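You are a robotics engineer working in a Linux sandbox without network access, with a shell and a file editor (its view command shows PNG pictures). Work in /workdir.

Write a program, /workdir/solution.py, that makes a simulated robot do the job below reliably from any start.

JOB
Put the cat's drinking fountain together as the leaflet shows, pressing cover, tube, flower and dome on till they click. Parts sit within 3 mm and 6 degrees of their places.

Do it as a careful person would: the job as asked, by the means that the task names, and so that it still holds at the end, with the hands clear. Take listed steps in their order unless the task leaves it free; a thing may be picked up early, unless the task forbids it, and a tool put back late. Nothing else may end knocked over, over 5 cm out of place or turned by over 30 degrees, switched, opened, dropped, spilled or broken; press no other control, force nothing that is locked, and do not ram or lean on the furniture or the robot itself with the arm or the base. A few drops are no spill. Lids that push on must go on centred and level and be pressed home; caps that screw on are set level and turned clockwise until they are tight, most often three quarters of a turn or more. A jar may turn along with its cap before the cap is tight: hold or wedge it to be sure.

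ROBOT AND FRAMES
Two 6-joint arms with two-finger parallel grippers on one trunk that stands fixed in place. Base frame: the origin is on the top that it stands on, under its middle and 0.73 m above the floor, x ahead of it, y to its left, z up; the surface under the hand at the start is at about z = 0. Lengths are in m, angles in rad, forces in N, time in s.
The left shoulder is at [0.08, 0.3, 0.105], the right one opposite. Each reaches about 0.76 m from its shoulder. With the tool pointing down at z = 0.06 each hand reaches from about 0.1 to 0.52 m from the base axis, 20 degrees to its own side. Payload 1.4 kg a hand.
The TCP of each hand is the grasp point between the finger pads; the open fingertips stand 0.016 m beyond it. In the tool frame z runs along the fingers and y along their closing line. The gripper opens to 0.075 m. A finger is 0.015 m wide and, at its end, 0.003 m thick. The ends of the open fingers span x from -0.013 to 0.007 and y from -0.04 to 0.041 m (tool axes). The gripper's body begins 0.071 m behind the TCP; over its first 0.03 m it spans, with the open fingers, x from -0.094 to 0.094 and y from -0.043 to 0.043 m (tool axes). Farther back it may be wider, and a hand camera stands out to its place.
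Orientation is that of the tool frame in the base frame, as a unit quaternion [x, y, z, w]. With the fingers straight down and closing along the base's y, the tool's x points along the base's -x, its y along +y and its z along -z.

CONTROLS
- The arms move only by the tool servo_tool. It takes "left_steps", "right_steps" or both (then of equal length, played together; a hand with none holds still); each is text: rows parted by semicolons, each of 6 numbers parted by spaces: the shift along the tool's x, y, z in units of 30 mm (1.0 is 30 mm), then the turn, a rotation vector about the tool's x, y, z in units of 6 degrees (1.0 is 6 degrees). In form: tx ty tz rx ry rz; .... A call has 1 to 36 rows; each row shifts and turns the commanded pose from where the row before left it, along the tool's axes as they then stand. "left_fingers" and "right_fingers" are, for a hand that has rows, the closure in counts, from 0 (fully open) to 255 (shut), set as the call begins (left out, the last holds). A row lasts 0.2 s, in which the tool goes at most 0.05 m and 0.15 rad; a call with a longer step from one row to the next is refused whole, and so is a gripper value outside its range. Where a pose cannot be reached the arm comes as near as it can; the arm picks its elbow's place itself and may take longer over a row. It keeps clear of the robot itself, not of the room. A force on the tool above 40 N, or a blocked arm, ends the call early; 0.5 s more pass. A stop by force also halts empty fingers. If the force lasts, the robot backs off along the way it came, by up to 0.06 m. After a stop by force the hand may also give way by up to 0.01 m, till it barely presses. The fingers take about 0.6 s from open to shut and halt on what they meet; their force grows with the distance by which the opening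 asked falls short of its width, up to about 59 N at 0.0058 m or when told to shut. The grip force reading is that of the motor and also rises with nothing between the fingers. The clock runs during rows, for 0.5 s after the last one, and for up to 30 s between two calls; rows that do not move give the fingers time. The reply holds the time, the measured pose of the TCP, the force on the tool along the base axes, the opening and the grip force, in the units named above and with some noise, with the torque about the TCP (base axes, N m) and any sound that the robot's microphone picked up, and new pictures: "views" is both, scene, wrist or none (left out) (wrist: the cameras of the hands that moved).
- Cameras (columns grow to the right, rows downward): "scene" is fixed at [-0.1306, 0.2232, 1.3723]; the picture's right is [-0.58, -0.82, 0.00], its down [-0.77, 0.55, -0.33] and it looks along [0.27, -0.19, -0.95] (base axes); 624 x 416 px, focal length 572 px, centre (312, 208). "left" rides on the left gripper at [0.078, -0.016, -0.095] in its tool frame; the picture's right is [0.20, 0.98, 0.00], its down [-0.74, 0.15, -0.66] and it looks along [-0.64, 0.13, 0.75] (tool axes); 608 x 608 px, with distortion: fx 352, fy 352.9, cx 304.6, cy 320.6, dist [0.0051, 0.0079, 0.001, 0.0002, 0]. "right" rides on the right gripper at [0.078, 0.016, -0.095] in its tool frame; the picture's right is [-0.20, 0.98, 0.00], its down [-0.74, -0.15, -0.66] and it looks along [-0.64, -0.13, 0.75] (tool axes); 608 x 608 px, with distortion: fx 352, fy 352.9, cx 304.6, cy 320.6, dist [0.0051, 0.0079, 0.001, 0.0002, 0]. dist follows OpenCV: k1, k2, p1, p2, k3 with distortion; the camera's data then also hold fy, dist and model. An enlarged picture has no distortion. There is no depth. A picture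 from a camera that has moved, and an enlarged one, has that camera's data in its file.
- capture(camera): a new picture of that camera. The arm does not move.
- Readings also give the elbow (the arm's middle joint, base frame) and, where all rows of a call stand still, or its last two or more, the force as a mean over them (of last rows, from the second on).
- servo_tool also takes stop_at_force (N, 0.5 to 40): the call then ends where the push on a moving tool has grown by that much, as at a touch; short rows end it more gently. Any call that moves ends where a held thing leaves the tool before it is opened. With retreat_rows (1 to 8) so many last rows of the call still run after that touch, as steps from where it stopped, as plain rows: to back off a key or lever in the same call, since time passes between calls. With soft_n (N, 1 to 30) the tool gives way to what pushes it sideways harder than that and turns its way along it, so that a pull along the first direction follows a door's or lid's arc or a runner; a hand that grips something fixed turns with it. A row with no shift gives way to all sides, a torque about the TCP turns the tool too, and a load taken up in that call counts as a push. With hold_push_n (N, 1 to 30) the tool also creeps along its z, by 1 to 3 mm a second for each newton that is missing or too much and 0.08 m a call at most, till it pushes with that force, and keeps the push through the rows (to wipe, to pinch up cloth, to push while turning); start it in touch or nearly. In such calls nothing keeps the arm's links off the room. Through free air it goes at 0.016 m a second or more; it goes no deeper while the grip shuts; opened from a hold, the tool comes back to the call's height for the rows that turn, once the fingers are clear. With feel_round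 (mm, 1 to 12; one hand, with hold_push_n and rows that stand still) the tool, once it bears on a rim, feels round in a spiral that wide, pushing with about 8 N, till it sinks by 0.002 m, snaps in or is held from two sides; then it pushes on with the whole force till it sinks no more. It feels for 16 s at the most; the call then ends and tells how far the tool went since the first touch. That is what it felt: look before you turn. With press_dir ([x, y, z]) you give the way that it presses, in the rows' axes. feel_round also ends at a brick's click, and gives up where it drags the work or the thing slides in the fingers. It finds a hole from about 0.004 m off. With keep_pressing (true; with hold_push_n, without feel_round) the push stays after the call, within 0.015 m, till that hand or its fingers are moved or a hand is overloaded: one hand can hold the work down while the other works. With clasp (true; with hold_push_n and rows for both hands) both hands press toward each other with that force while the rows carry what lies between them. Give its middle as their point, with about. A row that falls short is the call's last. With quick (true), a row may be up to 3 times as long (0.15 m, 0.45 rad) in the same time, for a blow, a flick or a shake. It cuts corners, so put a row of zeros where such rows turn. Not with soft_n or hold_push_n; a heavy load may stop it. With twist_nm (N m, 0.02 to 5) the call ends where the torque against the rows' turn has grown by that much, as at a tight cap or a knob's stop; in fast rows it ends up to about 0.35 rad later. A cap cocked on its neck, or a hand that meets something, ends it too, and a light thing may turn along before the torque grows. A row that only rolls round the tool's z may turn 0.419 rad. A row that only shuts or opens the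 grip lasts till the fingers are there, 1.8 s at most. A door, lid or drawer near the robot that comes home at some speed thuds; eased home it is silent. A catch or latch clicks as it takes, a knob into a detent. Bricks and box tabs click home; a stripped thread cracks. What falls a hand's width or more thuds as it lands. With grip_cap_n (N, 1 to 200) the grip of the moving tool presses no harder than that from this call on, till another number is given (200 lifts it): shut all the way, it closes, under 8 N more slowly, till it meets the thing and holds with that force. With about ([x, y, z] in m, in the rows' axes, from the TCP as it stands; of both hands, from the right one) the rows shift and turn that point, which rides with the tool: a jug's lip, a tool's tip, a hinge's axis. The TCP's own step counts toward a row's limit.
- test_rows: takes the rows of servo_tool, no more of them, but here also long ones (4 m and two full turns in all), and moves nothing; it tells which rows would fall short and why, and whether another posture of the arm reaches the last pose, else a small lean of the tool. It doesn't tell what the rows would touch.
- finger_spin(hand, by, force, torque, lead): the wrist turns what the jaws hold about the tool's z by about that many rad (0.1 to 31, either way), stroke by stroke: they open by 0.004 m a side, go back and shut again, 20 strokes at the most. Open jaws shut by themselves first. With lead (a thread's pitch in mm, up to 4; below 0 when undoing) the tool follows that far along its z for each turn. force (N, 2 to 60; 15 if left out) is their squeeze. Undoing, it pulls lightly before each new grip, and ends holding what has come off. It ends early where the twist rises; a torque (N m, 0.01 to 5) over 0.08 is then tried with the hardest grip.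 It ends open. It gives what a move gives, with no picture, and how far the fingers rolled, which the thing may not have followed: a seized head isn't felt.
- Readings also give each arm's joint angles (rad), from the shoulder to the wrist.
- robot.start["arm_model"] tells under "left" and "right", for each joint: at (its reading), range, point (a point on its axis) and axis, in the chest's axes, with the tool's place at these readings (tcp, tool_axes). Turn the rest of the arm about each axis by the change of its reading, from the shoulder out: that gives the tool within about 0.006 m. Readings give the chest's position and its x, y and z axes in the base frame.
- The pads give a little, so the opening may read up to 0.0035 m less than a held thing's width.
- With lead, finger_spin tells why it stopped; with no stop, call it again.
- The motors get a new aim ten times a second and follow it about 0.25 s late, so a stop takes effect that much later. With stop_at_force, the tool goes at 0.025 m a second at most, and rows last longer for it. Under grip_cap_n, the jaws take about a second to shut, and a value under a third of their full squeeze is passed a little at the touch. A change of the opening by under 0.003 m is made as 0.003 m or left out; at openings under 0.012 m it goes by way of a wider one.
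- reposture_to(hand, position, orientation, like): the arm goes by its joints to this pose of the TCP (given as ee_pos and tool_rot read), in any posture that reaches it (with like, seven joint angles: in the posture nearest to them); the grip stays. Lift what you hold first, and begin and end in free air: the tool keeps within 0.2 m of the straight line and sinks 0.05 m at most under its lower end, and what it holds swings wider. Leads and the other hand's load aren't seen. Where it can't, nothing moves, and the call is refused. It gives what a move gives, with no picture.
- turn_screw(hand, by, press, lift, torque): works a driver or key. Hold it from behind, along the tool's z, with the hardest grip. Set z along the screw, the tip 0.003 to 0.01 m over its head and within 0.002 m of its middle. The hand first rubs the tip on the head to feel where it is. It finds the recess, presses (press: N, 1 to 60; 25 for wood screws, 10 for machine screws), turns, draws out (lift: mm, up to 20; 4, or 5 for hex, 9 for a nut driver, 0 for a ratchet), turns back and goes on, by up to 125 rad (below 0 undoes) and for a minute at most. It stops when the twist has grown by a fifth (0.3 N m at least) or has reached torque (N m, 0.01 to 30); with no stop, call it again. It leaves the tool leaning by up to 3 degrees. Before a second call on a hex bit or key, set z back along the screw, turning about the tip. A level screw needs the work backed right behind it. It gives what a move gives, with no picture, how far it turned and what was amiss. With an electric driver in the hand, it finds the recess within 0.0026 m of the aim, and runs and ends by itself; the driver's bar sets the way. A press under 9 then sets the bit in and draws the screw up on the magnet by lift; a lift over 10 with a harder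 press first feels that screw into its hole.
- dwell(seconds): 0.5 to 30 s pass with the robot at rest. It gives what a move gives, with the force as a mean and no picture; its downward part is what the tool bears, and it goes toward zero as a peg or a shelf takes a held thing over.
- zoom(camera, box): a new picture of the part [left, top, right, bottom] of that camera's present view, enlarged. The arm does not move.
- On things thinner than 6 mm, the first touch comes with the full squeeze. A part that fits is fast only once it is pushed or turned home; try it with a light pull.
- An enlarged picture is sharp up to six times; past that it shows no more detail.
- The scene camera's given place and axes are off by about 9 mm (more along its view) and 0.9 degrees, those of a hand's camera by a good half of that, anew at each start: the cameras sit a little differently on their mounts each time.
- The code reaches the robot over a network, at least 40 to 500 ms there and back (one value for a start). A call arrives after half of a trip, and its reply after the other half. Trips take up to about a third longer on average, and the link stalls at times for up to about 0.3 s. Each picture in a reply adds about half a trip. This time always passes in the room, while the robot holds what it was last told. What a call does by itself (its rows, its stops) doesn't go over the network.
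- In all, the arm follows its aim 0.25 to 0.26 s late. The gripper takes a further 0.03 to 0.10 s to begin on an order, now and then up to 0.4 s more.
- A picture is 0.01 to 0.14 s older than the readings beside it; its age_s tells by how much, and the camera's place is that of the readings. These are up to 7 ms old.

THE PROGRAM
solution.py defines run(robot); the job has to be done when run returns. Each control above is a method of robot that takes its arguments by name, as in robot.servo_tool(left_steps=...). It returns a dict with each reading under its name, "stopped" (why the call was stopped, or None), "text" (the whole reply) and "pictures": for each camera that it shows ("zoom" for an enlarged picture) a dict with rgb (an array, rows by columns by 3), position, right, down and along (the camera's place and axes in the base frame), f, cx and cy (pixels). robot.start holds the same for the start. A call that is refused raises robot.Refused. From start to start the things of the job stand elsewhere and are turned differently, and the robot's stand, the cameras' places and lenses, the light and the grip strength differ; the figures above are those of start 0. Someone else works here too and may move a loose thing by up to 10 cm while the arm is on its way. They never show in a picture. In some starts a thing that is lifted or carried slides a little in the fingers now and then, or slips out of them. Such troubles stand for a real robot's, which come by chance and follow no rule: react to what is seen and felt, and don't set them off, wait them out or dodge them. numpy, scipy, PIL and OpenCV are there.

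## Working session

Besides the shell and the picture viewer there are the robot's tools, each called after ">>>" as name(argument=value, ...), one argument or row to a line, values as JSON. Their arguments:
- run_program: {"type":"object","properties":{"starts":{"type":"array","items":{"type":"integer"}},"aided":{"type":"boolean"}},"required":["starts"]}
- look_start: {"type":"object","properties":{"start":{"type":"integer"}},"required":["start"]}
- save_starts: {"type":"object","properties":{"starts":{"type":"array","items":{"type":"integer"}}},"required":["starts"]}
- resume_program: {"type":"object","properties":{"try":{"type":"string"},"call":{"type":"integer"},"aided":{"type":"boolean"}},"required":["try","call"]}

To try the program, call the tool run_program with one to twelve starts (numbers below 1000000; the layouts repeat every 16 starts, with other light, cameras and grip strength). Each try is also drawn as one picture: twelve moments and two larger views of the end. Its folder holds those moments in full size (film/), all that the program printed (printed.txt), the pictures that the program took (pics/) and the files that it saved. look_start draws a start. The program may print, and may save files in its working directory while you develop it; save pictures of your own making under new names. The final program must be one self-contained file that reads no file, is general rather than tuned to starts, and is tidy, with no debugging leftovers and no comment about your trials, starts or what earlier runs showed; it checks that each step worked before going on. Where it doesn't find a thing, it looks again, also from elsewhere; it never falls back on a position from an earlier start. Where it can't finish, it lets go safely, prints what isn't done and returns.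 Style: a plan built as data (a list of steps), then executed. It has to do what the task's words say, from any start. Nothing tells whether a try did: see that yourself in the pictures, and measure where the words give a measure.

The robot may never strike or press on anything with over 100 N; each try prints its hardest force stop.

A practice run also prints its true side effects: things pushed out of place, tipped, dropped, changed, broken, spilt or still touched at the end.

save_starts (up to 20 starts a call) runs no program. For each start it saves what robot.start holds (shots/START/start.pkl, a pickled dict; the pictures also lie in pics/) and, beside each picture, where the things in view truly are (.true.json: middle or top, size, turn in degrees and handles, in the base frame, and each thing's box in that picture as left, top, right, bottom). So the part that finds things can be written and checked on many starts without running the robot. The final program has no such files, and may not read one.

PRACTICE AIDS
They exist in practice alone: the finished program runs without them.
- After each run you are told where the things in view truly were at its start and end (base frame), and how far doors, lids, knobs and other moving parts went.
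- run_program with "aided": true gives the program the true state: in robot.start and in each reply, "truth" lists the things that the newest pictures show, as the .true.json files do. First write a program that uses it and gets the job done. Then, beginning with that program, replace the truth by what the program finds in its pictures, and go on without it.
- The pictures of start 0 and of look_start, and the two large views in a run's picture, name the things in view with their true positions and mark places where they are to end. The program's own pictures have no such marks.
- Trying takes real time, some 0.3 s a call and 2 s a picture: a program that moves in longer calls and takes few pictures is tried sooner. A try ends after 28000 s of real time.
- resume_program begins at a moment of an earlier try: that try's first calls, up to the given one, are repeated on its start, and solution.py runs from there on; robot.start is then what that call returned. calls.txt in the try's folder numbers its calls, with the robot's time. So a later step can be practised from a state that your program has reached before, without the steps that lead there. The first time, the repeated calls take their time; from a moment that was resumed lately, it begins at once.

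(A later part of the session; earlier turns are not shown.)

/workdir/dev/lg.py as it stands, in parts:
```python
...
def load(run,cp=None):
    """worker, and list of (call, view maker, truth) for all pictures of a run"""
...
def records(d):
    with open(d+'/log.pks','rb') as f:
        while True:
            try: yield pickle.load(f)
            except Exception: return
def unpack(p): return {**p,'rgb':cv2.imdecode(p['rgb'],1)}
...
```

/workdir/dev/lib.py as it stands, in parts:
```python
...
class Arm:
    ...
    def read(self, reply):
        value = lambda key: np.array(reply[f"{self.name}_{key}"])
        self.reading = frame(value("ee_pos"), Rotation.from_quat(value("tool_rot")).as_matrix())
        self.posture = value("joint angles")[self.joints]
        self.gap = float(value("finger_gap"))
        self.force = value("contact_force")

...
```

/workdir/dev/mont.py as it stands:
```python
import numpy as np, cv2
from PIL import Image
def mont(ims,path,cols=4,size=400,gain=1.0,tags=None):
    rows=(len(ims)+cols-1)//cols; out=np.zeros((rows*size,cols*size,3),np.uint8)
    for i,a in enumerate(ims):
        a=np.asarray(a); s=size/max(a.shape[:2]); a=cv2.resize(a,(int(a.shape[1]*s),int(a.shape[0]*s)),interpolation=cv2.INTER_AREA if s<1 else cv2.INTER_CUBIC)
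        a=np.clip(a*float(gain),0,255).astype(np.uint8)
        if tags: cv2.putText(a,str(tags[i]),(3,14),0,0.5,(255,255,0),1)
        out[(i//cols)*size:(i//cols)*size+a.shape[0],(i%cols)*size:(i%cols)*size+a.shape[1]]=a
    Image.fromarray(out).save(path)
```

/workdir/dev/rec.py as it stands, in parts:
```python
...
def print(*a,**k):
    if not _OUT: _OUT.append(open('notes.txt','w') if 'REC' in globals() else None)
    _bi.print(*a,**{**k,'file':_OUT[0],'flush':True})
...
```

```bash
cd /workdir; cat dev/x6.py; cat dev/rec.py
```

```text
import dataclasses as _dc
def run(robot):
    global ATTEMPTS
    ATTEMPTS=3
    robot=Rec(robot); w=Builder(robot); T=lambda n: robot.truth[n,0]
    _send=Arm.send
    def send(self,*a,**k):
        if _time.time()-REC.t0>3600: raise SystemExit
        return _send(self,*a,**k)
    Arm.send=send
    try:
        w.survey(); NOTE('STEP survey',usage())
        for t in w.room.things.values(): print('  ',t.kind,'missing' if t.pose is None else _true(t,t.pose))
        checkpoint(w,'survey')
        c=T('riser tube')['centre']; flipped=any(abs(c[0]-x)+abs(c[1]-y)<.004 for x,y in [(.129,.225),(.304,.111),(.151,-.102)])
        print('want flipped',flipped)
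        _cg=Builder.change_grip; known=[]
        def change_grip(self,arm,step,suits):
            if step.part=='tube' and not known:
                known.append(1); sh=arm.held.shape
                arm.rise(.03); P=arm.tool@arm.grip
                for sg in 1,-1:
                    try: arm.glide(nudged(arm.tool,np.r_[0,0,0,unit(np.cross(P[:3,2],Z))*.15*sg])); break
                    except NoWay: pass
                arm.measure_grip(); mine=angle((arm.tool@arm.grip)[:3,2],Z)/DEG; tt=T('riser tube')['tilt']
                same=(mine-90)*(tt-90)>0; print('mine',mine,'true',tt)
                if same==flipped: arm.grip=arm.grip@sh.flips[1]
                sh.flips=sh.flips[:1]; grips.cache_clear()
            return _cg(self,arm,step,suits)
        Builder.change_grip=change_grip
        _pd=Fitting.put_down
        def put_down(self):
            if self.step.part in('flower','dome'):
                snap(self.arm.other,surround(self.part.shape,self.pose,.012),'before'); print('   before push',[(n,T(n)['centre'],T(n)['yaw'],T(n)['tilt']) for n in ('riser tube','flower spout','flower dome')])
            try: _pd(self)
            except Mishap as e:
                if self.step.part not in('flower','dome') or self.arm.clicked: raise
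                print('NOCLICK',self.step.part,e); self.arm.bear(self.tool_at(0),self.home[:3,3],4)
        Fitting.put_down=put_down
        _in=Builder.install; seen=[]
        def install(self,arm,step):
            if step.part=='dome' and not seen:
                seen.append(1)
                for q,g in islice(self.meetings(arm,Hold(32,2,180),lambda *_:True),0,24,3):
                    try:
                        self.park(arm.other); self.travel(arm,q); self.travel(arm.other,g.posture)
                        snap(arm.other,surround(arm.held.shape,arm.tool@arm.grip,.006),'under'); self.park(arm.other); break
                    except NoWay: pass
            return _in(self,arm,step)
        if flipped: Builder.install=install
        S={s.part:s for s in PLAN}; S['flower']=_dc.replace(S['flower'],guide='')
        for name in ('pump','impeller' if T('impeller')['tilt']>90 else 'cover','cover','foam ring' if T('impeller')['tilt']<90 and not flipped else 'tube','tube','flower','dome'):
            if w.room[name].fitted: continue
            ok=w.build(S[name]); NOTE('STEP',name,ok,usage()); tr(w.room[name].kind); checkpoint(w,name)
            if not ok and name not in('foam ring','impeller'): break
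            if not ok: w.finish()
        w.finish()
    except SystemExit: print('TIME UP')
    except Exception: print(_tb.format_exc())
    _bi.print('ENDED',usage())


import pickle as _pickle, time as _time, os as _os
np.set_printoptions(precision=1,suppress=True,linewidth=170)
_U=np.array([MM,MM,MM,DEG,DEG,DEG])
_NAMES={'fountain basin':'basin','cordless pump':'pump','impeller':'impeller','impeller cover':'cover','foam ring':'foam ring','riser tube':'tube','filter dish':'dish','carbon filter':'filter','drinking plate':'plate','flower spout':'flower','flower dome':'dome'}
import resource as _res, traceback as _tb
cv2.setNumThreads(1)
class Rec:
    def __init__(s,robot):
        s.robot=robot; s.start=robot.start; s.Refused=robot.Refused; s.file=open('log.pks','wb'); s.last=robot.start; s.truth={}; s.n=0; s.t=0; globals()['REC']=s; s.t0=_time.time(); s.put('start',{},robot.start)
    def put(s,name,kw,r):
        r=dict(r)
        if r.get('pictures'): r['pictures']={k:{**p,'rgb':cv2.imencode('.jpg',np.asarray(p['rgb'],np.uint8),[cv2.IMWRITE_JPEG_QUALITY,93,cv2.IMWRITE_JPEG_SAMPLING_FACTOR,cv2.IMWRITE_JPEG_SAMPLING_FACTOR_444])[1]} for k,p in r['pictures'].items()}
        _pickle.dump((s.n,name,kw,r),s.file); s.file.flush()
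    def __getattr__(s,name):
        if name.startswith('__'): raise AttributeError(name)
        def call(**kw):
            r=getattr(s.robot,name)(**kw); s.n+=1; s.put(name,kw,r); s.t=r.get('time',s.t); s.last=r if 'left_ee_pos' in r else getattr(s,'last',0)
            for t in r.get('truth') or []: s.truth[t['name'],t['centre'][1]>0 if t['name']=='carbon filter' else 0]=t
            if r.get('stopped') or r.get('heard'): NOTE('  !!',r.get('stopped'),r.get('heard'))
            return r
        return call
    def save(s): pass
import builtins as _bi
_OUT=[]
def print(*a,**k):
    if not _OUT: _OUT.append(open('notes.txt','w') if 'REC' in globals() else None)
    _bi.print(*a,**{**k,'file':_OUT[0],'flush':True})
def _draw(v,items,others=()):
    a=np.clip(v.rgb*(150/max(40,np.percentile(v.rgb,85))),0,255).astype(np.uint8)
    for k,(sh,T) in enumerate(items):
        pts,tan=v.visible_edges(sh,T,[it for j,it in enumerate(items) if j!=k]+list(others))
        if not len(pts): continue
        o,d,_,_=edge_terms(v,pts,tan,T)
        for u,dd in zip(v.project(carry(T,pts)),d): cv2.circle(a,tuple((u*16).astype(int)),20,(0,255,0) if dd<1.2 else (255,0,0),-1,cv2.LINE_AA,4)
    return a
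_N=[0]
def _shot(tag,v,items,others=()):
    _N[0]+=1; cv2.imwrite('d%03d_%s.jpg'%(_N[0],tag.replace(' ','_')),_draw(v,items,others)[...,::-1]); return _N[0]
def _true(thing,pose):
    ts=[t for t in REC.truth.values() if _NAMES.get(t['name'])==thing.kind]
    if not ts: return ''
    m=carry(pose,Z*thing.shape.height/2); t=min(ts,key=lambda t:np.linalg.norm(m-t['centre']))
    return 'err%s tilt %.1f/%d'%((m-t['centre'])/MM,angle(pose[:3,2],Z)/DEG,t['tilt'])
def NOTE(tag,*a):
    out=[]
    if len(a)>2 and isinstance(a[0],Thing):
        thing,fit,views=a[:3]; a=a[3:]; out+=[thing.kind]
        if fit: out+=['sup %.2f n%d'%(fit.support,fit.count),_true(thing,fit.pose),'pic',*[_shot(tag+'_'+thing.kind,v,[(thing.shape,fit.pose)]) for v in views]]
    for x in a:
        if isinstance(x,np.ndarray) and x.shape==(6,): x=x/_U
        elif isinstance(x,np.ndarray) and x.shape==(3,): x=x/MM
        elif isinstance(x,float): x=round(x,4)
        out.append(x)
    print('#%d t%.0f'%(REC.n,REC.t),tag,*out,flush=True)
def checkpoint(w,name):
    st=dict(n=REC.n,truth=REC.truth,things={k:(t.pose,t.fitted) for k,t in w.room.things.items()},board=w.room.board.pose,start=REC.start,
        arms=[dict(true=vars(a.true),held=[k for k,t in w.room.things.items() if t is a.held],hold=a.hold and vars(a.hold),**{k:getattr(a,k) for k in ('mount_error','finger_mount','grip','aim','reading','posture','gap')}) for a in w.arms])
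    _pickle.dump(st,open('cp_%s.pkl'%name.replace(' ','_'),'wb'))
    print('CHECKPOINT',name,'call',REC.n)
def restore(cls,robot,path):
    st=_pickle.load(open(path,'rb')); robot.start=st['start']; robot.n=st['n']; robot.truth=st['truth']; w=cls(robot); w.room.board.pose=st['board']
    for k,(p,f) in st['things'].items(): w.room[k].pose=p; w.room[k].fitted=f
    for a,d in zip(w.arms,st['arms']):
        d=dict(d); a.true=Linkage.__new__(Linkage); vars(a.true).update(d.pop('true')); h=d.pop('held'); a.held=w.room[h[0]] if h else None; h=d.pop('hold'); a.hold=next((x for st_ in PLAN for x in (st_.hold,*st_.spares) if vars(x)==h),None); vars(a).update(d)
    return w
def SHOT(tag,v,items,others,s1,n1,s2,n2,*a): NOTE(tag,v.arm.name[0],'pic',_shot(tag,v,items,others),'%.2f/%d %.2f/%d'%(s1,n1,s2,n2),*a)
def state(a,tag=''): r=REC.last; NOTE('  state',tag,'aim-read',between(a.reading,a.aim),'F',np.array(r.get(a.name+'_mean force',r[a.name+'_contact_force'])).tolist(),'gap',a.gap,r['stopped'],[l for l in r['text'].split('\n') if not l.startswith(('left_','right_','chest','time')) and 'joints allow' not in l and l.strip()])
def tr(kind): print('   truth',[(t['centre'],t['tilt']) for t in REC.truth.values() if _NAMES.get(t['name'])==kind])
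def resume(robot,path,n=None):
    now=robot.start; robot=Rec(robot); w=restore(Builder,robot,'/workdir/runs/'+path+'.pkl')
    if n:
        robot.n=n
        for a in w.arms: a.read(now); a.aim=a.reading
    return robot,w
def tryit(f,*a):
    for k in range(3):
        try: return f(*a)
        except Mishap as e: NOTE('MISHAP',str(e))
    raise Exception('gave up')
def snap(a,pts,tag='snap'): v=a.look(pts); print('pic',_shot(tag,v,[])); return v

def usage(): return 'real %.0f cpu %.0f rss %.0f'%(_time.time()-REC.t0,_time.process_time(),_res.getrusage(0).ru_maxrss/1e3)
def go(w,first,last=99):
    for step in PLAN[first:last]:
        ok=w.build(step); NOTE('STEP',step.part,ok,usage()); tr(w.room[step.part].kind); checkpoint(w,step.part)
        if not ok: break
    w.finish(); _bi.print('ENDED',step.part,ok,usage())
def full(robot,last=99):
    robot=Rec(robot); w=Builder(robot)
    try:
        w.survey(); NOTE('STEP survey',usage())
        for t in w.room.things.values(): print('  ',t.kind,'missing' if t.pose is None else _true(t,t.pose))
        checkpoint(w,'survey'); go(w,0,last)
    except Exception: print(_tb.format_exc()); raise
```

```bash
cd /workdir; grep -i "tube" all.txt | head -20; python - <<'E'
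import json
d=json.load(open('shots/0/pics/000_scene.true.json')) if __import__('os').path.exists('shots/0/pics/000_scene.true.json') else None
import glob
print(glob.glob('shots/0/*'),glob.glob('shots/0/pics/*'))
E
```

```text
   riser tube [0.23, -0.238, 0.017] [0.016, 0.016, 0.058] 67.0 90 [0.009, 0.025]
   riser tube [0.129, 0.225, 0.008] [0.016, 0.016, 0.058] -100.0 90 [0.0, 0.016]
   riser tube [0.142, -0.179, 0.008] [0.016, 0.016, 0.058] -162.0 90 [0.0, 0.016]
   riser tube [0.304, -0.349, 0.017] [0.016, 0.016, 0.058] 25.0 90 [0.009, 0.025]
   riser tube [0.271, 0.11, 0.017] [0.016, 0.016, 0.058] -1.0 90 [0.009, 0.025]
   riser tube [0.285, 0.164, 0.017] [0.016, 0.016, 0.058] -29.0 90 [0.009, 0.025]
   riser tube [0.304, 0.111, 0.017] [0.016, 0.016, 0.058] 7.0 90 [0.009, 0.025]
   riser tube [0.251, -0.078, 0.017] [0.016, 0.016, 0.058] -65.0 90 [0.007, 0.026]
   riser tube [0.15, 0.219, 0.008] [0.016, 0.016, 0.058] -178.0 90 [0.0, 0.016]
   riser tube [0.122, -0.133, 0.008] [0.016, 0.016, 0.058] -98.0 90 [0.0, 0.016]
   riser tube [0.136, -0.109, 0.008] [0.016, 0.016, 0.058] -31.0 90 [0.0, 0.016]
   riser tube [0.151, -0.102, 0.014] [0.016, 0.016, 0.058] -60.0 78 [-0.001, 0.029]
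   riser tube [0.21, -0.223, 0.017] [0.016, 0.016, 0.058] -60.0 90 [0.009, 0.025]
   riser tube [0.262, -0.193, 0.017] [0.016, 0.016, 0.058] -9.0 90 [0.009, 0.025]
   riser tube [0.193, -0.052, 0.017] [0.016, 0.016, 0.058] -67.0 90 [0.009, 0.025]
   riser tube [0.127, -0.119, 0.008] [0.016, 0.016, 0.058] 126.0 90 [0.0, 0.016]
['shots/0/start.pkl', 'shots/0/pics'] ['shots/0/pics/000_scene.png', 'shots/0/pics/000_left.json', 'shots/0/pics/000_left.png', 'shots/0/pics/000_scene.json', 'shots/0/pics/000_scene.true.json', 'shots/0/pics/000_right.true.json', 'shots/0/pics/000_right.png', 'shots/0/pics/000_left.true.json', 'shots/0/pics/000_right.json']
```

```bash
cd /workdir; cat src/00_head.py src/15_parts.py; for s in 96 97 98 99 101 102 103 104 107 108; do echo "=== $s $(grep -E 'mine' runs/038_start$s/notes.txt)"; done
```

```text
"""Puts the cat's drinking fountain together, part by part, as its leaflet shows.

The parts are found and measured in the hand cameras' pictures by fitting edge models
to them. Each part is picked up, measured again in the fingers, lined up over its seat,
set or pressed down and then checked. Lengths are in metres unless marked as mm.
"""
import re
from contextlib import suppress
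from dataclasses import dataclass
from functools import cached_property, lru_cache, partial
from itertools import islice

import cv2
import numpy as np
from scipy.ndimage import median_filter
from scipy.optimize import least_squares
from scipy.sparse.csgraph import dijkstra
from scipy.spatial import ConvexHull, cKDTree
from scipy.spatial.transform import Rotation

MM = 0.001
DEG = np.pi / 180
X, Y, Z = np.eye(3)


# ---------------------------------------------------------------- poses

def turn(vector):
    return cv2.Rodrigues(np.asarray(vector, float))[0]


def turn_vector(rotation):
    return Rotation.from_matrix(rotation).as_rotvec()


def frame(position=(0, 0, 0), rotation=np.eye(3)):
    pose = np.eye(4)
    pose[:3, :3], pose[:3, 3] = rotation, position
    return pose


def inverse(pose):
    return frame(-pose[:3, :3].T @ pose[:3, 3], pose[:3, :3].T)


def carry(pose, points):
    return np.asarray(points) @ pose[:3, :3].T + pose[:3, 3]


def unit(vector):
    return vector / (np.linalg.norm(vector, axis=-1, keepdims=True) + 1e-12)


def angle(a, b):
    return np.arctan2(np.linalg.norm(np.cross(a, b)), np.dot(a, b))


def swing(a, b):
    """The shortest rotation that takes direction a to direction b."""
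    return turn(unit(np.cross(a, b)) * angle(a, b))


def nudged(pose, step):
    """The pose shifted by step[:3] and turned in place by step[3:], in the outer axes."""
    return frame(pose[:3, 3] + step[:3], turn(step[3:]) @ pose[:3, :3])


def shifted(pose, shift):
    return frame(pose[:3, 3] + shift, pose[:3, :3])


def between(a, b):
    """The step that nudges pose a to pose b."""
    return np.r_[b[:3, 3] - a[:3, 3], turn_vector(b[:3, :3] @ a[:3, :3].T)]


def blend(a, b, share):
    return nudged(a, between(a, b) * share)


def polar(radius, angles):
    return np.stack([radius * np.cos(angles), radius * np.sin(angles)], -1)


def spun(polygon, count, first=0.0):
    """Copies of a flat polygon, turned evenly about the origin."""
    return [np.array(polygon) @ turn(Z * (first + 2 * np.pi * k / count))[:2, :2].T
            for k in range(count)]


def bar(start, end, width):
    return [(start, -width / 2), (end, -width / 2), (end, width / 2), (start, width / 2)]


def arc(radius, least_x, count):
    return polar(radius, np.linspace(-1, 1, count) * np.arccos(least_x / radius))


PETAL = [(11, -4.9), (22, -10.45), (31, -9.4), (37, -4), (37, 4), (31, 9.4), (22, 10.45), (11, 4.9)]
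FILTER_OFFSET = 37.0        # from the fountain's axis to the middle of a filter
HALF_RING = np.vstack([arc(70.5, 3.7, 25), arc(21.8, 3.7, 13)[::-1]]) - [FILTER_OFFSET, 0]

BOARD_TOP = 9 * MM

SHAPES = {
    "board": Shape(slabs=[(bar(-165, 165, 740), 0, 9)], fold=2),
    "holder": Shape([(5.3, 0), (13, 0), (13, 8), (6.3, 8), (5.3, 7)], faint=(0, 4)),
    "peg": Shape([(0, 0), (4.3, 0), (4.3, 12.5), (3.5, 14), (0, 14)], faint=(2,)),
    "basin": Shape([(0, 0), (89, 0), (90, 2), (90, 76), (85.8, 76), (85, 61.7), (78.7, 61.7),
                    (78, 13), (74.5, 9), (26.2, 8.5), (26.2, 14.5), (22.2, 14.5), (22.2, 8.5), (0, 8.5)],
                   faint=(2, 7, 8)),
    "pump": Shape([(0, 0), (21, 1.4), (21, 26), (12.5, 26), (12.5, 29), (10.2, 29), (10.2, 26),
                   (7.1, 26), (5.55, 24.5), (5.55, 11), (0, 11)], faint=(7, 9)),
    "impeller": Shape([(0, 0), (4.3, 0), (5.15, 0.6), (5.15, 14.1), (9, 14.1), (9, 15.65),
                       (3, 15.65), (3, 24.25), (0, 24.25)], faint=(3, 6),
                      slabs=[(vane, 15.65, 23.6) for vane in spun(bar(3, 8.95, 1.25), 6)], fold=6),
    "cover": Shape([(0, 0), (16.5, 0), (16.5, 13), (15.5, 14), (5, 14), (5, 22.5), (4, 24),
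                    (2.9, 24), (0, 24)], faint=(5,)),
    "foam ring": Shape([(23, 0), (29, 0), (29, 19), (21.6, 19), (21.6, 1.4)], faint=(0,)),
    "tube": Shape([(5.5, 0), (8, 0), (8, 58), (5.5, 58)], either_end=True),
    "dish": Shape([(9.4, 0), (74, 0), (74, 12), (83.5, 12), (83.5, 14), (73, 14), (72, 3.5),
                   (19, 3.5), (19, 25), (9.4, 25)],
                  slabs=[(wall, 3.5, 12) for wall in spun(bar(19, 72, 3), 2, 90 * DEG)], fold=2),
    "filter": Shape(slabs=[(HALF_RING, 0, 8.6), (bar(6.1, 9.9, 24), 8.6, 20)], fold=1),
    "plate": Shape([(9.25, 7), (82, 7), (82, 0), (84, 0), (84, 7), (90, 7), (90, 10), (17, 10),
                    (17, 24), (9.25, 24)]),
    "flower": Shape([(8.3, 0), (12, 0), (12, 26), (4.95, 26), (4.95, 8), (8.3, 8)], faint=(4, 5),
                    slabs=[(petal, 8.5, 10.5) for petal in spun(PETAL, 6)], fold=6),
    "dome": Shape([(0, 0), (16, 0), (16, 9), (15.4, 10.8), (12.8, 13.6), (7, 17), (0, 18)],
                  faint=(2, 3, 4, 5)),
}
=== 96 mine 81.09739168563998 true 82
=== 97 mine 76.28328854980543 true 104
=== 98 mine 82.28653944028339 true 82
=== 99 mine 80.71797094903894 true 81
=== 101 mine 81.21140591398822 true 81
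=== 102 mine 81.96754648510158 true 82
=== 103 mine 81.65523427882137 true 82
=== 104 mine 81.36398659344387 true 99
=== 107 mine 93.32815055441806 true 86
=== 108 mine 81.27565678835805 true 99
```

```bash
cd /workdir; cat dev/show.py; cat dev/lg.py; for s in 97 98; do ls runs/038_start$s | grep -i -E "tube|under|before" | tr '\n' ' '; echo; done; sed -n '/STEP cover/,/STEP tube/p' runs/038_start97/notes.txt | cut -c1-190
```

```text
import sys,glob
from mont import *
run=sys.argv[1]; d=glob.glob(f'/workdir/runs/{run}')[0]; size=int(sys.argv[2]); fs=[]
for a in sys.argv[3:]:
    if '-' in a and a[0].isdigit(): lo,hi=map(int,a.split('-')); fs+=[f for k in range(lo,hi+1) for f in glob.glob(f'{d}/d{k:03d}_*')]
    elif a.isdigit(): fs+=glob.glob(f'{d}/d{int(a):03d}_*')
    else: fs+=sorted(glob.glob(f'{d}/{a}'))
mont([np.array(Image.open(f).convert('RGB')) for f in fs],'/workdir/pics/a.png',cols=min(len(fs),max(1,1600//size)),size=size,tags=[f.split('/')[-1][:-4] for f in fs])
from geo import *
import glob,sys,os
np.set_printoptions(precision=2,suppress=True,linewidth=170)
U=np.array([MM,MM,MM,DEG,DEG,DEG])
exec(open('/workdir/dev/rec.py').read())
class Dummy: pass
def load(run,cp=None):
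    """worker, and list of (call, view maker, truth) for all pictures of a run"""
    d=glob.glob(f'/workdir/runs/{run}')[0]; log=pickle.load(open(d+'/log.pkl','rb'))
    cp=glob.glob(f'/workdir/runs/{cp}')[0] if cp else d+'/cp_survey.pkl'
    w=restore(Builder,Dummy(),cp); n0=pickle.load(open(cp,'rb'))['n'] if not cp.startswith(d) else 0
    for a in w.arms: a.held=None
    out={}; tr=dict(pickle.load(open(cp,'rb'))['truth']); last=None
    for i,(name,kw,r) in enumerate(log):
        for t in r.get('truth') or []: tr[t['name'],t['centre'][1]>0 if t['name']=='carbon filter' else 0]=t
        if 'left_ee_pos' in r and name!='start': last=r
        if name in('zoom','capture') and last is not None:
            def mk(r=r,kw=kw,last=last):
                for a in w.arms: a.read(last)
                a=w.arms[kw['camera']=='right']; return a.view_of(list(r['pictures'].values())[0])
            out[i+n0]=(mk,dict(tr))
    return w,out
def tru(tr,kind): return [t for t in tr.values() if NAMES.get(t['name'])==kind][0]

def records(d):
    with open(d+'/log.pks','rb') as f:
        while True:
            try: yield pickle.load(f)
            except Exception: return
def unpack(p): return {**p,'rgb':cv2.imdecode(p['rgb'],1)}
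def load2(run,cp='survey'):
    d=glob.glob(f'/workdir/runs/{run}')[0]; w=restore(Builder,Dummy(),(glob.glob(f'/workdir/runs/{cp}.pkl') or [d+f'/cp_{cp}.pkl'])[0])
    out={}; tr={}; last=None; R={}
    for n,name,kw,r in records(d):
        for t in r.get('truth') or []: tr[t['name'],t['centre'][1]>0 if t['name']=='carbon filter' else 0]=t
        if 'left_ee_pos' in r: last=r
        R[n]=(name,kw,r)
        if name in('zoom','capture'):
            def mk(r=r,kw=kw,last=last):
                for a in w.arms: a.read(last)
                a=w.arms[kw['camera']=='right']; return a.view_of(unpack(list(r['pictures'].values())[0]))
            out[n]=(mk,dict(tr))
    return w,out,R
cp_tube.pkl d031_inspect_tube.jpg d032_take_tube.jpg d033_grip_tube.jpg d034_grip_tube.jpg d035_grip_tube.jpg d036_take_tube.jpg d038_grip_tube.jpg d039_take_tube.jpg d040_grip_tube.jpg d041_grip_tube.jpg d042_take_tube.jpg d043_grip_tube.jpg d044_grip_tube.jpg d077_before.jpg d081_under.jpg d089_before.jpg 
cp_tube.pkl d057_inspect_tube.jpg d058_take_tube.jpg d059_grip_tube.jpg d060_grip_tube.jpg d061_grip_tube.jpg d062_take_tube.jpg d063_grip_tube.jpg d064_grip_tube.jpg d065_take_tube.jpg d066_grip_tube.jpg d067_grip_tube.jpg d092_before.jpg d107_before.jpg 
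#215 t368 STEP cover True real 1465 cpu 76 rss 376
   truth [([0.375, -0.015, 0.055], 0)]
CHECKPOINT cover call 215
#221 t382 inspect tube sup 0.80 n224 err[-0.9 -0.6  3.5] tilt 89.2/90 pic 31
#226 t395 take tube sup 0.83 n225 err[-1.5  0.6  2.9] tilt 89.3/90 pic 32 [-0.6  1.  -0.6 -0.  -0.  -0.2]
#228 t399 reached [-0.6  0.4 -0.1 -0.2 -0.3 -0.1]
#229 t402 gap 0.0148
#231 t403 grip tube sup 0.80 n166 err[-0.6  1.   2.1] tilt 89.4/91 pic 33 [-0.5 -0.4  1.6  0.  -1.3 -0.5]
#234 t406 grip tube sup 0.80 n167 err[-0.7 -0.4  2.1] tilt 76.3/104 pic 34 [-0.3  0.4  3.9  0.1 -4.7  0.1]
mine 76.28328854980543 true 104
#234 t406 meeting [0.75, 0.08, 1.54, 0.84, 1.31, -0.39] [0.27, 0.35, 1.57, 1.25, 0.51, 1.47] 2.1765
#237 t413 grip tube sup 0.85 n188 err[0.7 0.4 0.8] tilt 46.0/134 pic 35 [ 0.1 -0.8 -0.9  0.2  0.2  0.1]
#242 t421 take tube sup 0.66 n137 err[ 1.2 -1.2  1.1] tilt 46.1/134 pic 36 [ 1.6 -1.6  0.4  0.1 -0.1 -0.1]
#244 t426 reached [ 0.3  0.4 -0.5 -0.1  0.1  0. ]
#245 t433 gap 0.0223
tube: the fingers did not close on the tube
#253 t443 inspect basin sup 0.61 n366 err[ 1.1  2.4 -0.4] tilt 0.3/0 pic 37
#253 t443 fountain [ 1.2  3.9 -0. ]
#253 t443 meeting [0.4, 0.43, 1.25, 1.25, 0.48, 0.44] [0.47, 0.11, 1.35, 1.2, 0.92, 0.87] 3.398
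#258 t453 grip tube sup 0.84 n167 err[0.7 1.4 0.9] tilt 97.7/83 pic 38 [-0.2  0.7  0.3 -0.1 -0.1  0.1]
#263 t460 take tube sup 0.72 n192 err[-1.6 -0.4  0.6] tilt 97.6/83 pic 39 [-1.4 -1.9 -0.4  0.  -0.1  0.2]
#270 t473 reached [-0.9 -0.9  1.6  0.  -0.2  0.1]
#271 t476 gap 0.0151
#273 t478 grip tube sup 0.63 n130 err[-2.   0.6  0.3] tilt 97.3/83 pic 40 [ 1.2 -1.  -1.  -0.   0.1 -0.5]
#273 t478 meeting [0.47, -0.31, 2.23, 0.49, 0.43, -1.04] [1.12, -0.11, 1.58, 0.95, 1.64, -0.24] 3.5098
#278 t491 grip tube sup 0.70 n132 err[ 2.5 -0.7  0.3] tilt 29.8/150 pic 41 [ 0.2  0.6 -1.5 -0.   4.1  0.1]
#283 t500 take tube sup 0.71 n177 err[-0.2  0.7  1.7] tilt 30.2/150 pic 42 [-1.6  1.2  1.6 -0.5 -0.1 -0.1]
#288 t508 reached [-0.   0.5  2.1 -0.2 -0.1  0. ]
#289 t510 gap 0.0154
#292 t514 grip tube sup 0.71 n154 err[-0.5  0.9  1.5] tilt 30.3/150 pic 43 [-1.8 -0.4 -1.3 -0.  -0.3 -0. ]
#295 t520 grip tube sup 0.67 n136 err[-0.2  1.5  0.4] tilt 0.8/179 pic 44 [ 0.5  0.3  0.9  0.1  0.1 -0.1]
#300 t527 compare r pic 45 0.93/109 0.75/282 [ 1.7  1.5 -1.6] [ 1.1  1.  -0.1  0.6 -0.   0. ]
#301 t527 compare l pic 46 0.62/154 0.77/276 [ 1.1  2.  -0.8] [ 0.9  2.4  0.3 -0.3 -0.5 -0. ]
#301 t527 measure [ 1.4  1.9 -0.6 -0.  -0.2 -0. ] to home [ 1.7  2.3 15.4 -0.  -0.2 -0.1]
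#308 t543 compare r pic 47 0.92/110 0.78/274 [ 1.5  1.6 -1.7] [ 1.7  1.6  0.2  0.6 -0.2  0. ]
#309 t543 compare l pic 48 0.63/135 0.75/286 [ 1.6  2.4 -0.7] [ 1.9  2.5 -0.2 -0.1 -0.1 -0. ]
#309 t543 measure [ 0.5  0.5  0.3  0.   0.1 -0. ] to home [ 1.1  0.2 16.1 -0.4 -0.6 -0.1]
#309 t543 miss [-0.9 -0.5 -1.1 -0.1  0.1 -0. ]
#312 t549 compare r pic 49 0.94/109 0.80/237 [ 1.4  1.4 -1.5] [ 1.   1.  -0.3  0.2  0.   0. ]
#313 t549 compare l pic 50 0.62/136 0.78/267 [ 1.2  2.1 -1. ] [ 1.2  2.2 -1.  -0.   0.  -0. ]
#313 t549 measure [-0.6 -0.2 -0.7  0.   0.1 -0. ] to home [-0.2 -0.9 12.7 -0.4 -0.4 -0. ]
#313 t549 miss [ 0.4  0.6  2.3 -0.1 -0.1 -0. ]
#314 t552 entered [-0.7 -0.4  5.3  0.4  0.4  0. ] [-4.7, 4.3, -2.0]
#315 t552 compare r pic 51 0.94/103 0.83/217 [ 1.6  1.5 -1.6] [ 1.4  1.1  0.7  0.2 -0.1 -0. ]
#316 t552 compare l pic 52 0.67/135 0.75/253 [ 1.4  2.4 -0.5] [ 1.7  2.3 -0.1 -0.1 -0.1 -0. ]
#316 t552 measure [ 0.4  0.1  0.8 -0.  -0.   0. ] to home [-0.3 -0.3  6.1  0.4  0.4  0. ]
#321 t563 push 8 False [-0.3  0.1  0.2  0.1 -0.1  0. ] [-1.6, 1.8, 5.3]
#322 t565 push 13 False [-1.2 -0.3 -0.8  0.   0.  -0.2] [-0.9, 0.0, 10.7]
#323 t566   !! None snap
#323 t566 push 18 True [-1.   0.  -2.7  0.3  0.4 -0. ] [-5.2, 3.2, 12.8]
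#324 t568 set [ 0.1 -0.3 -0.2  0.   0.1 -0. ] [-1.6, 1.3, 2.4]
#326 t571 STEP tube True real 2182 cpu 94 rss 376
```

```bash
cd /workdir/dev; cat > t50.py <<'E'
from lg import *
from mont import *
import re
ims=[];tags=[]
for s in (97,107,96,98):
    d=f'/workdir/runs/038_start{s}'
    L=open(d+'/notes.txt').read().split('\n')
    i0=[i for i,l in enumerate(L) if 'STEP tube' in l][0]
    n=int(L[i0].split()[0][1:])
    ns=[int(l.split()[0][1:]) for l in L[i0:] if ' compare ' in l][:2]
    for k,name,kw,r in records(d):
        if k in ns and name=='zoom':
            a=unpack(list(r['pictures'].values())[0])['rgb']; ims.append(np.clip(a*(170/np.percentile(a,90)),0,255).astype(np.uint8)); tags.append(f'{s} {k}')
mont(ims,'/workdir/pics/a.png',cols=4,size=420,tags=tags)
E
python t50.py
```

```text
(no output)
```

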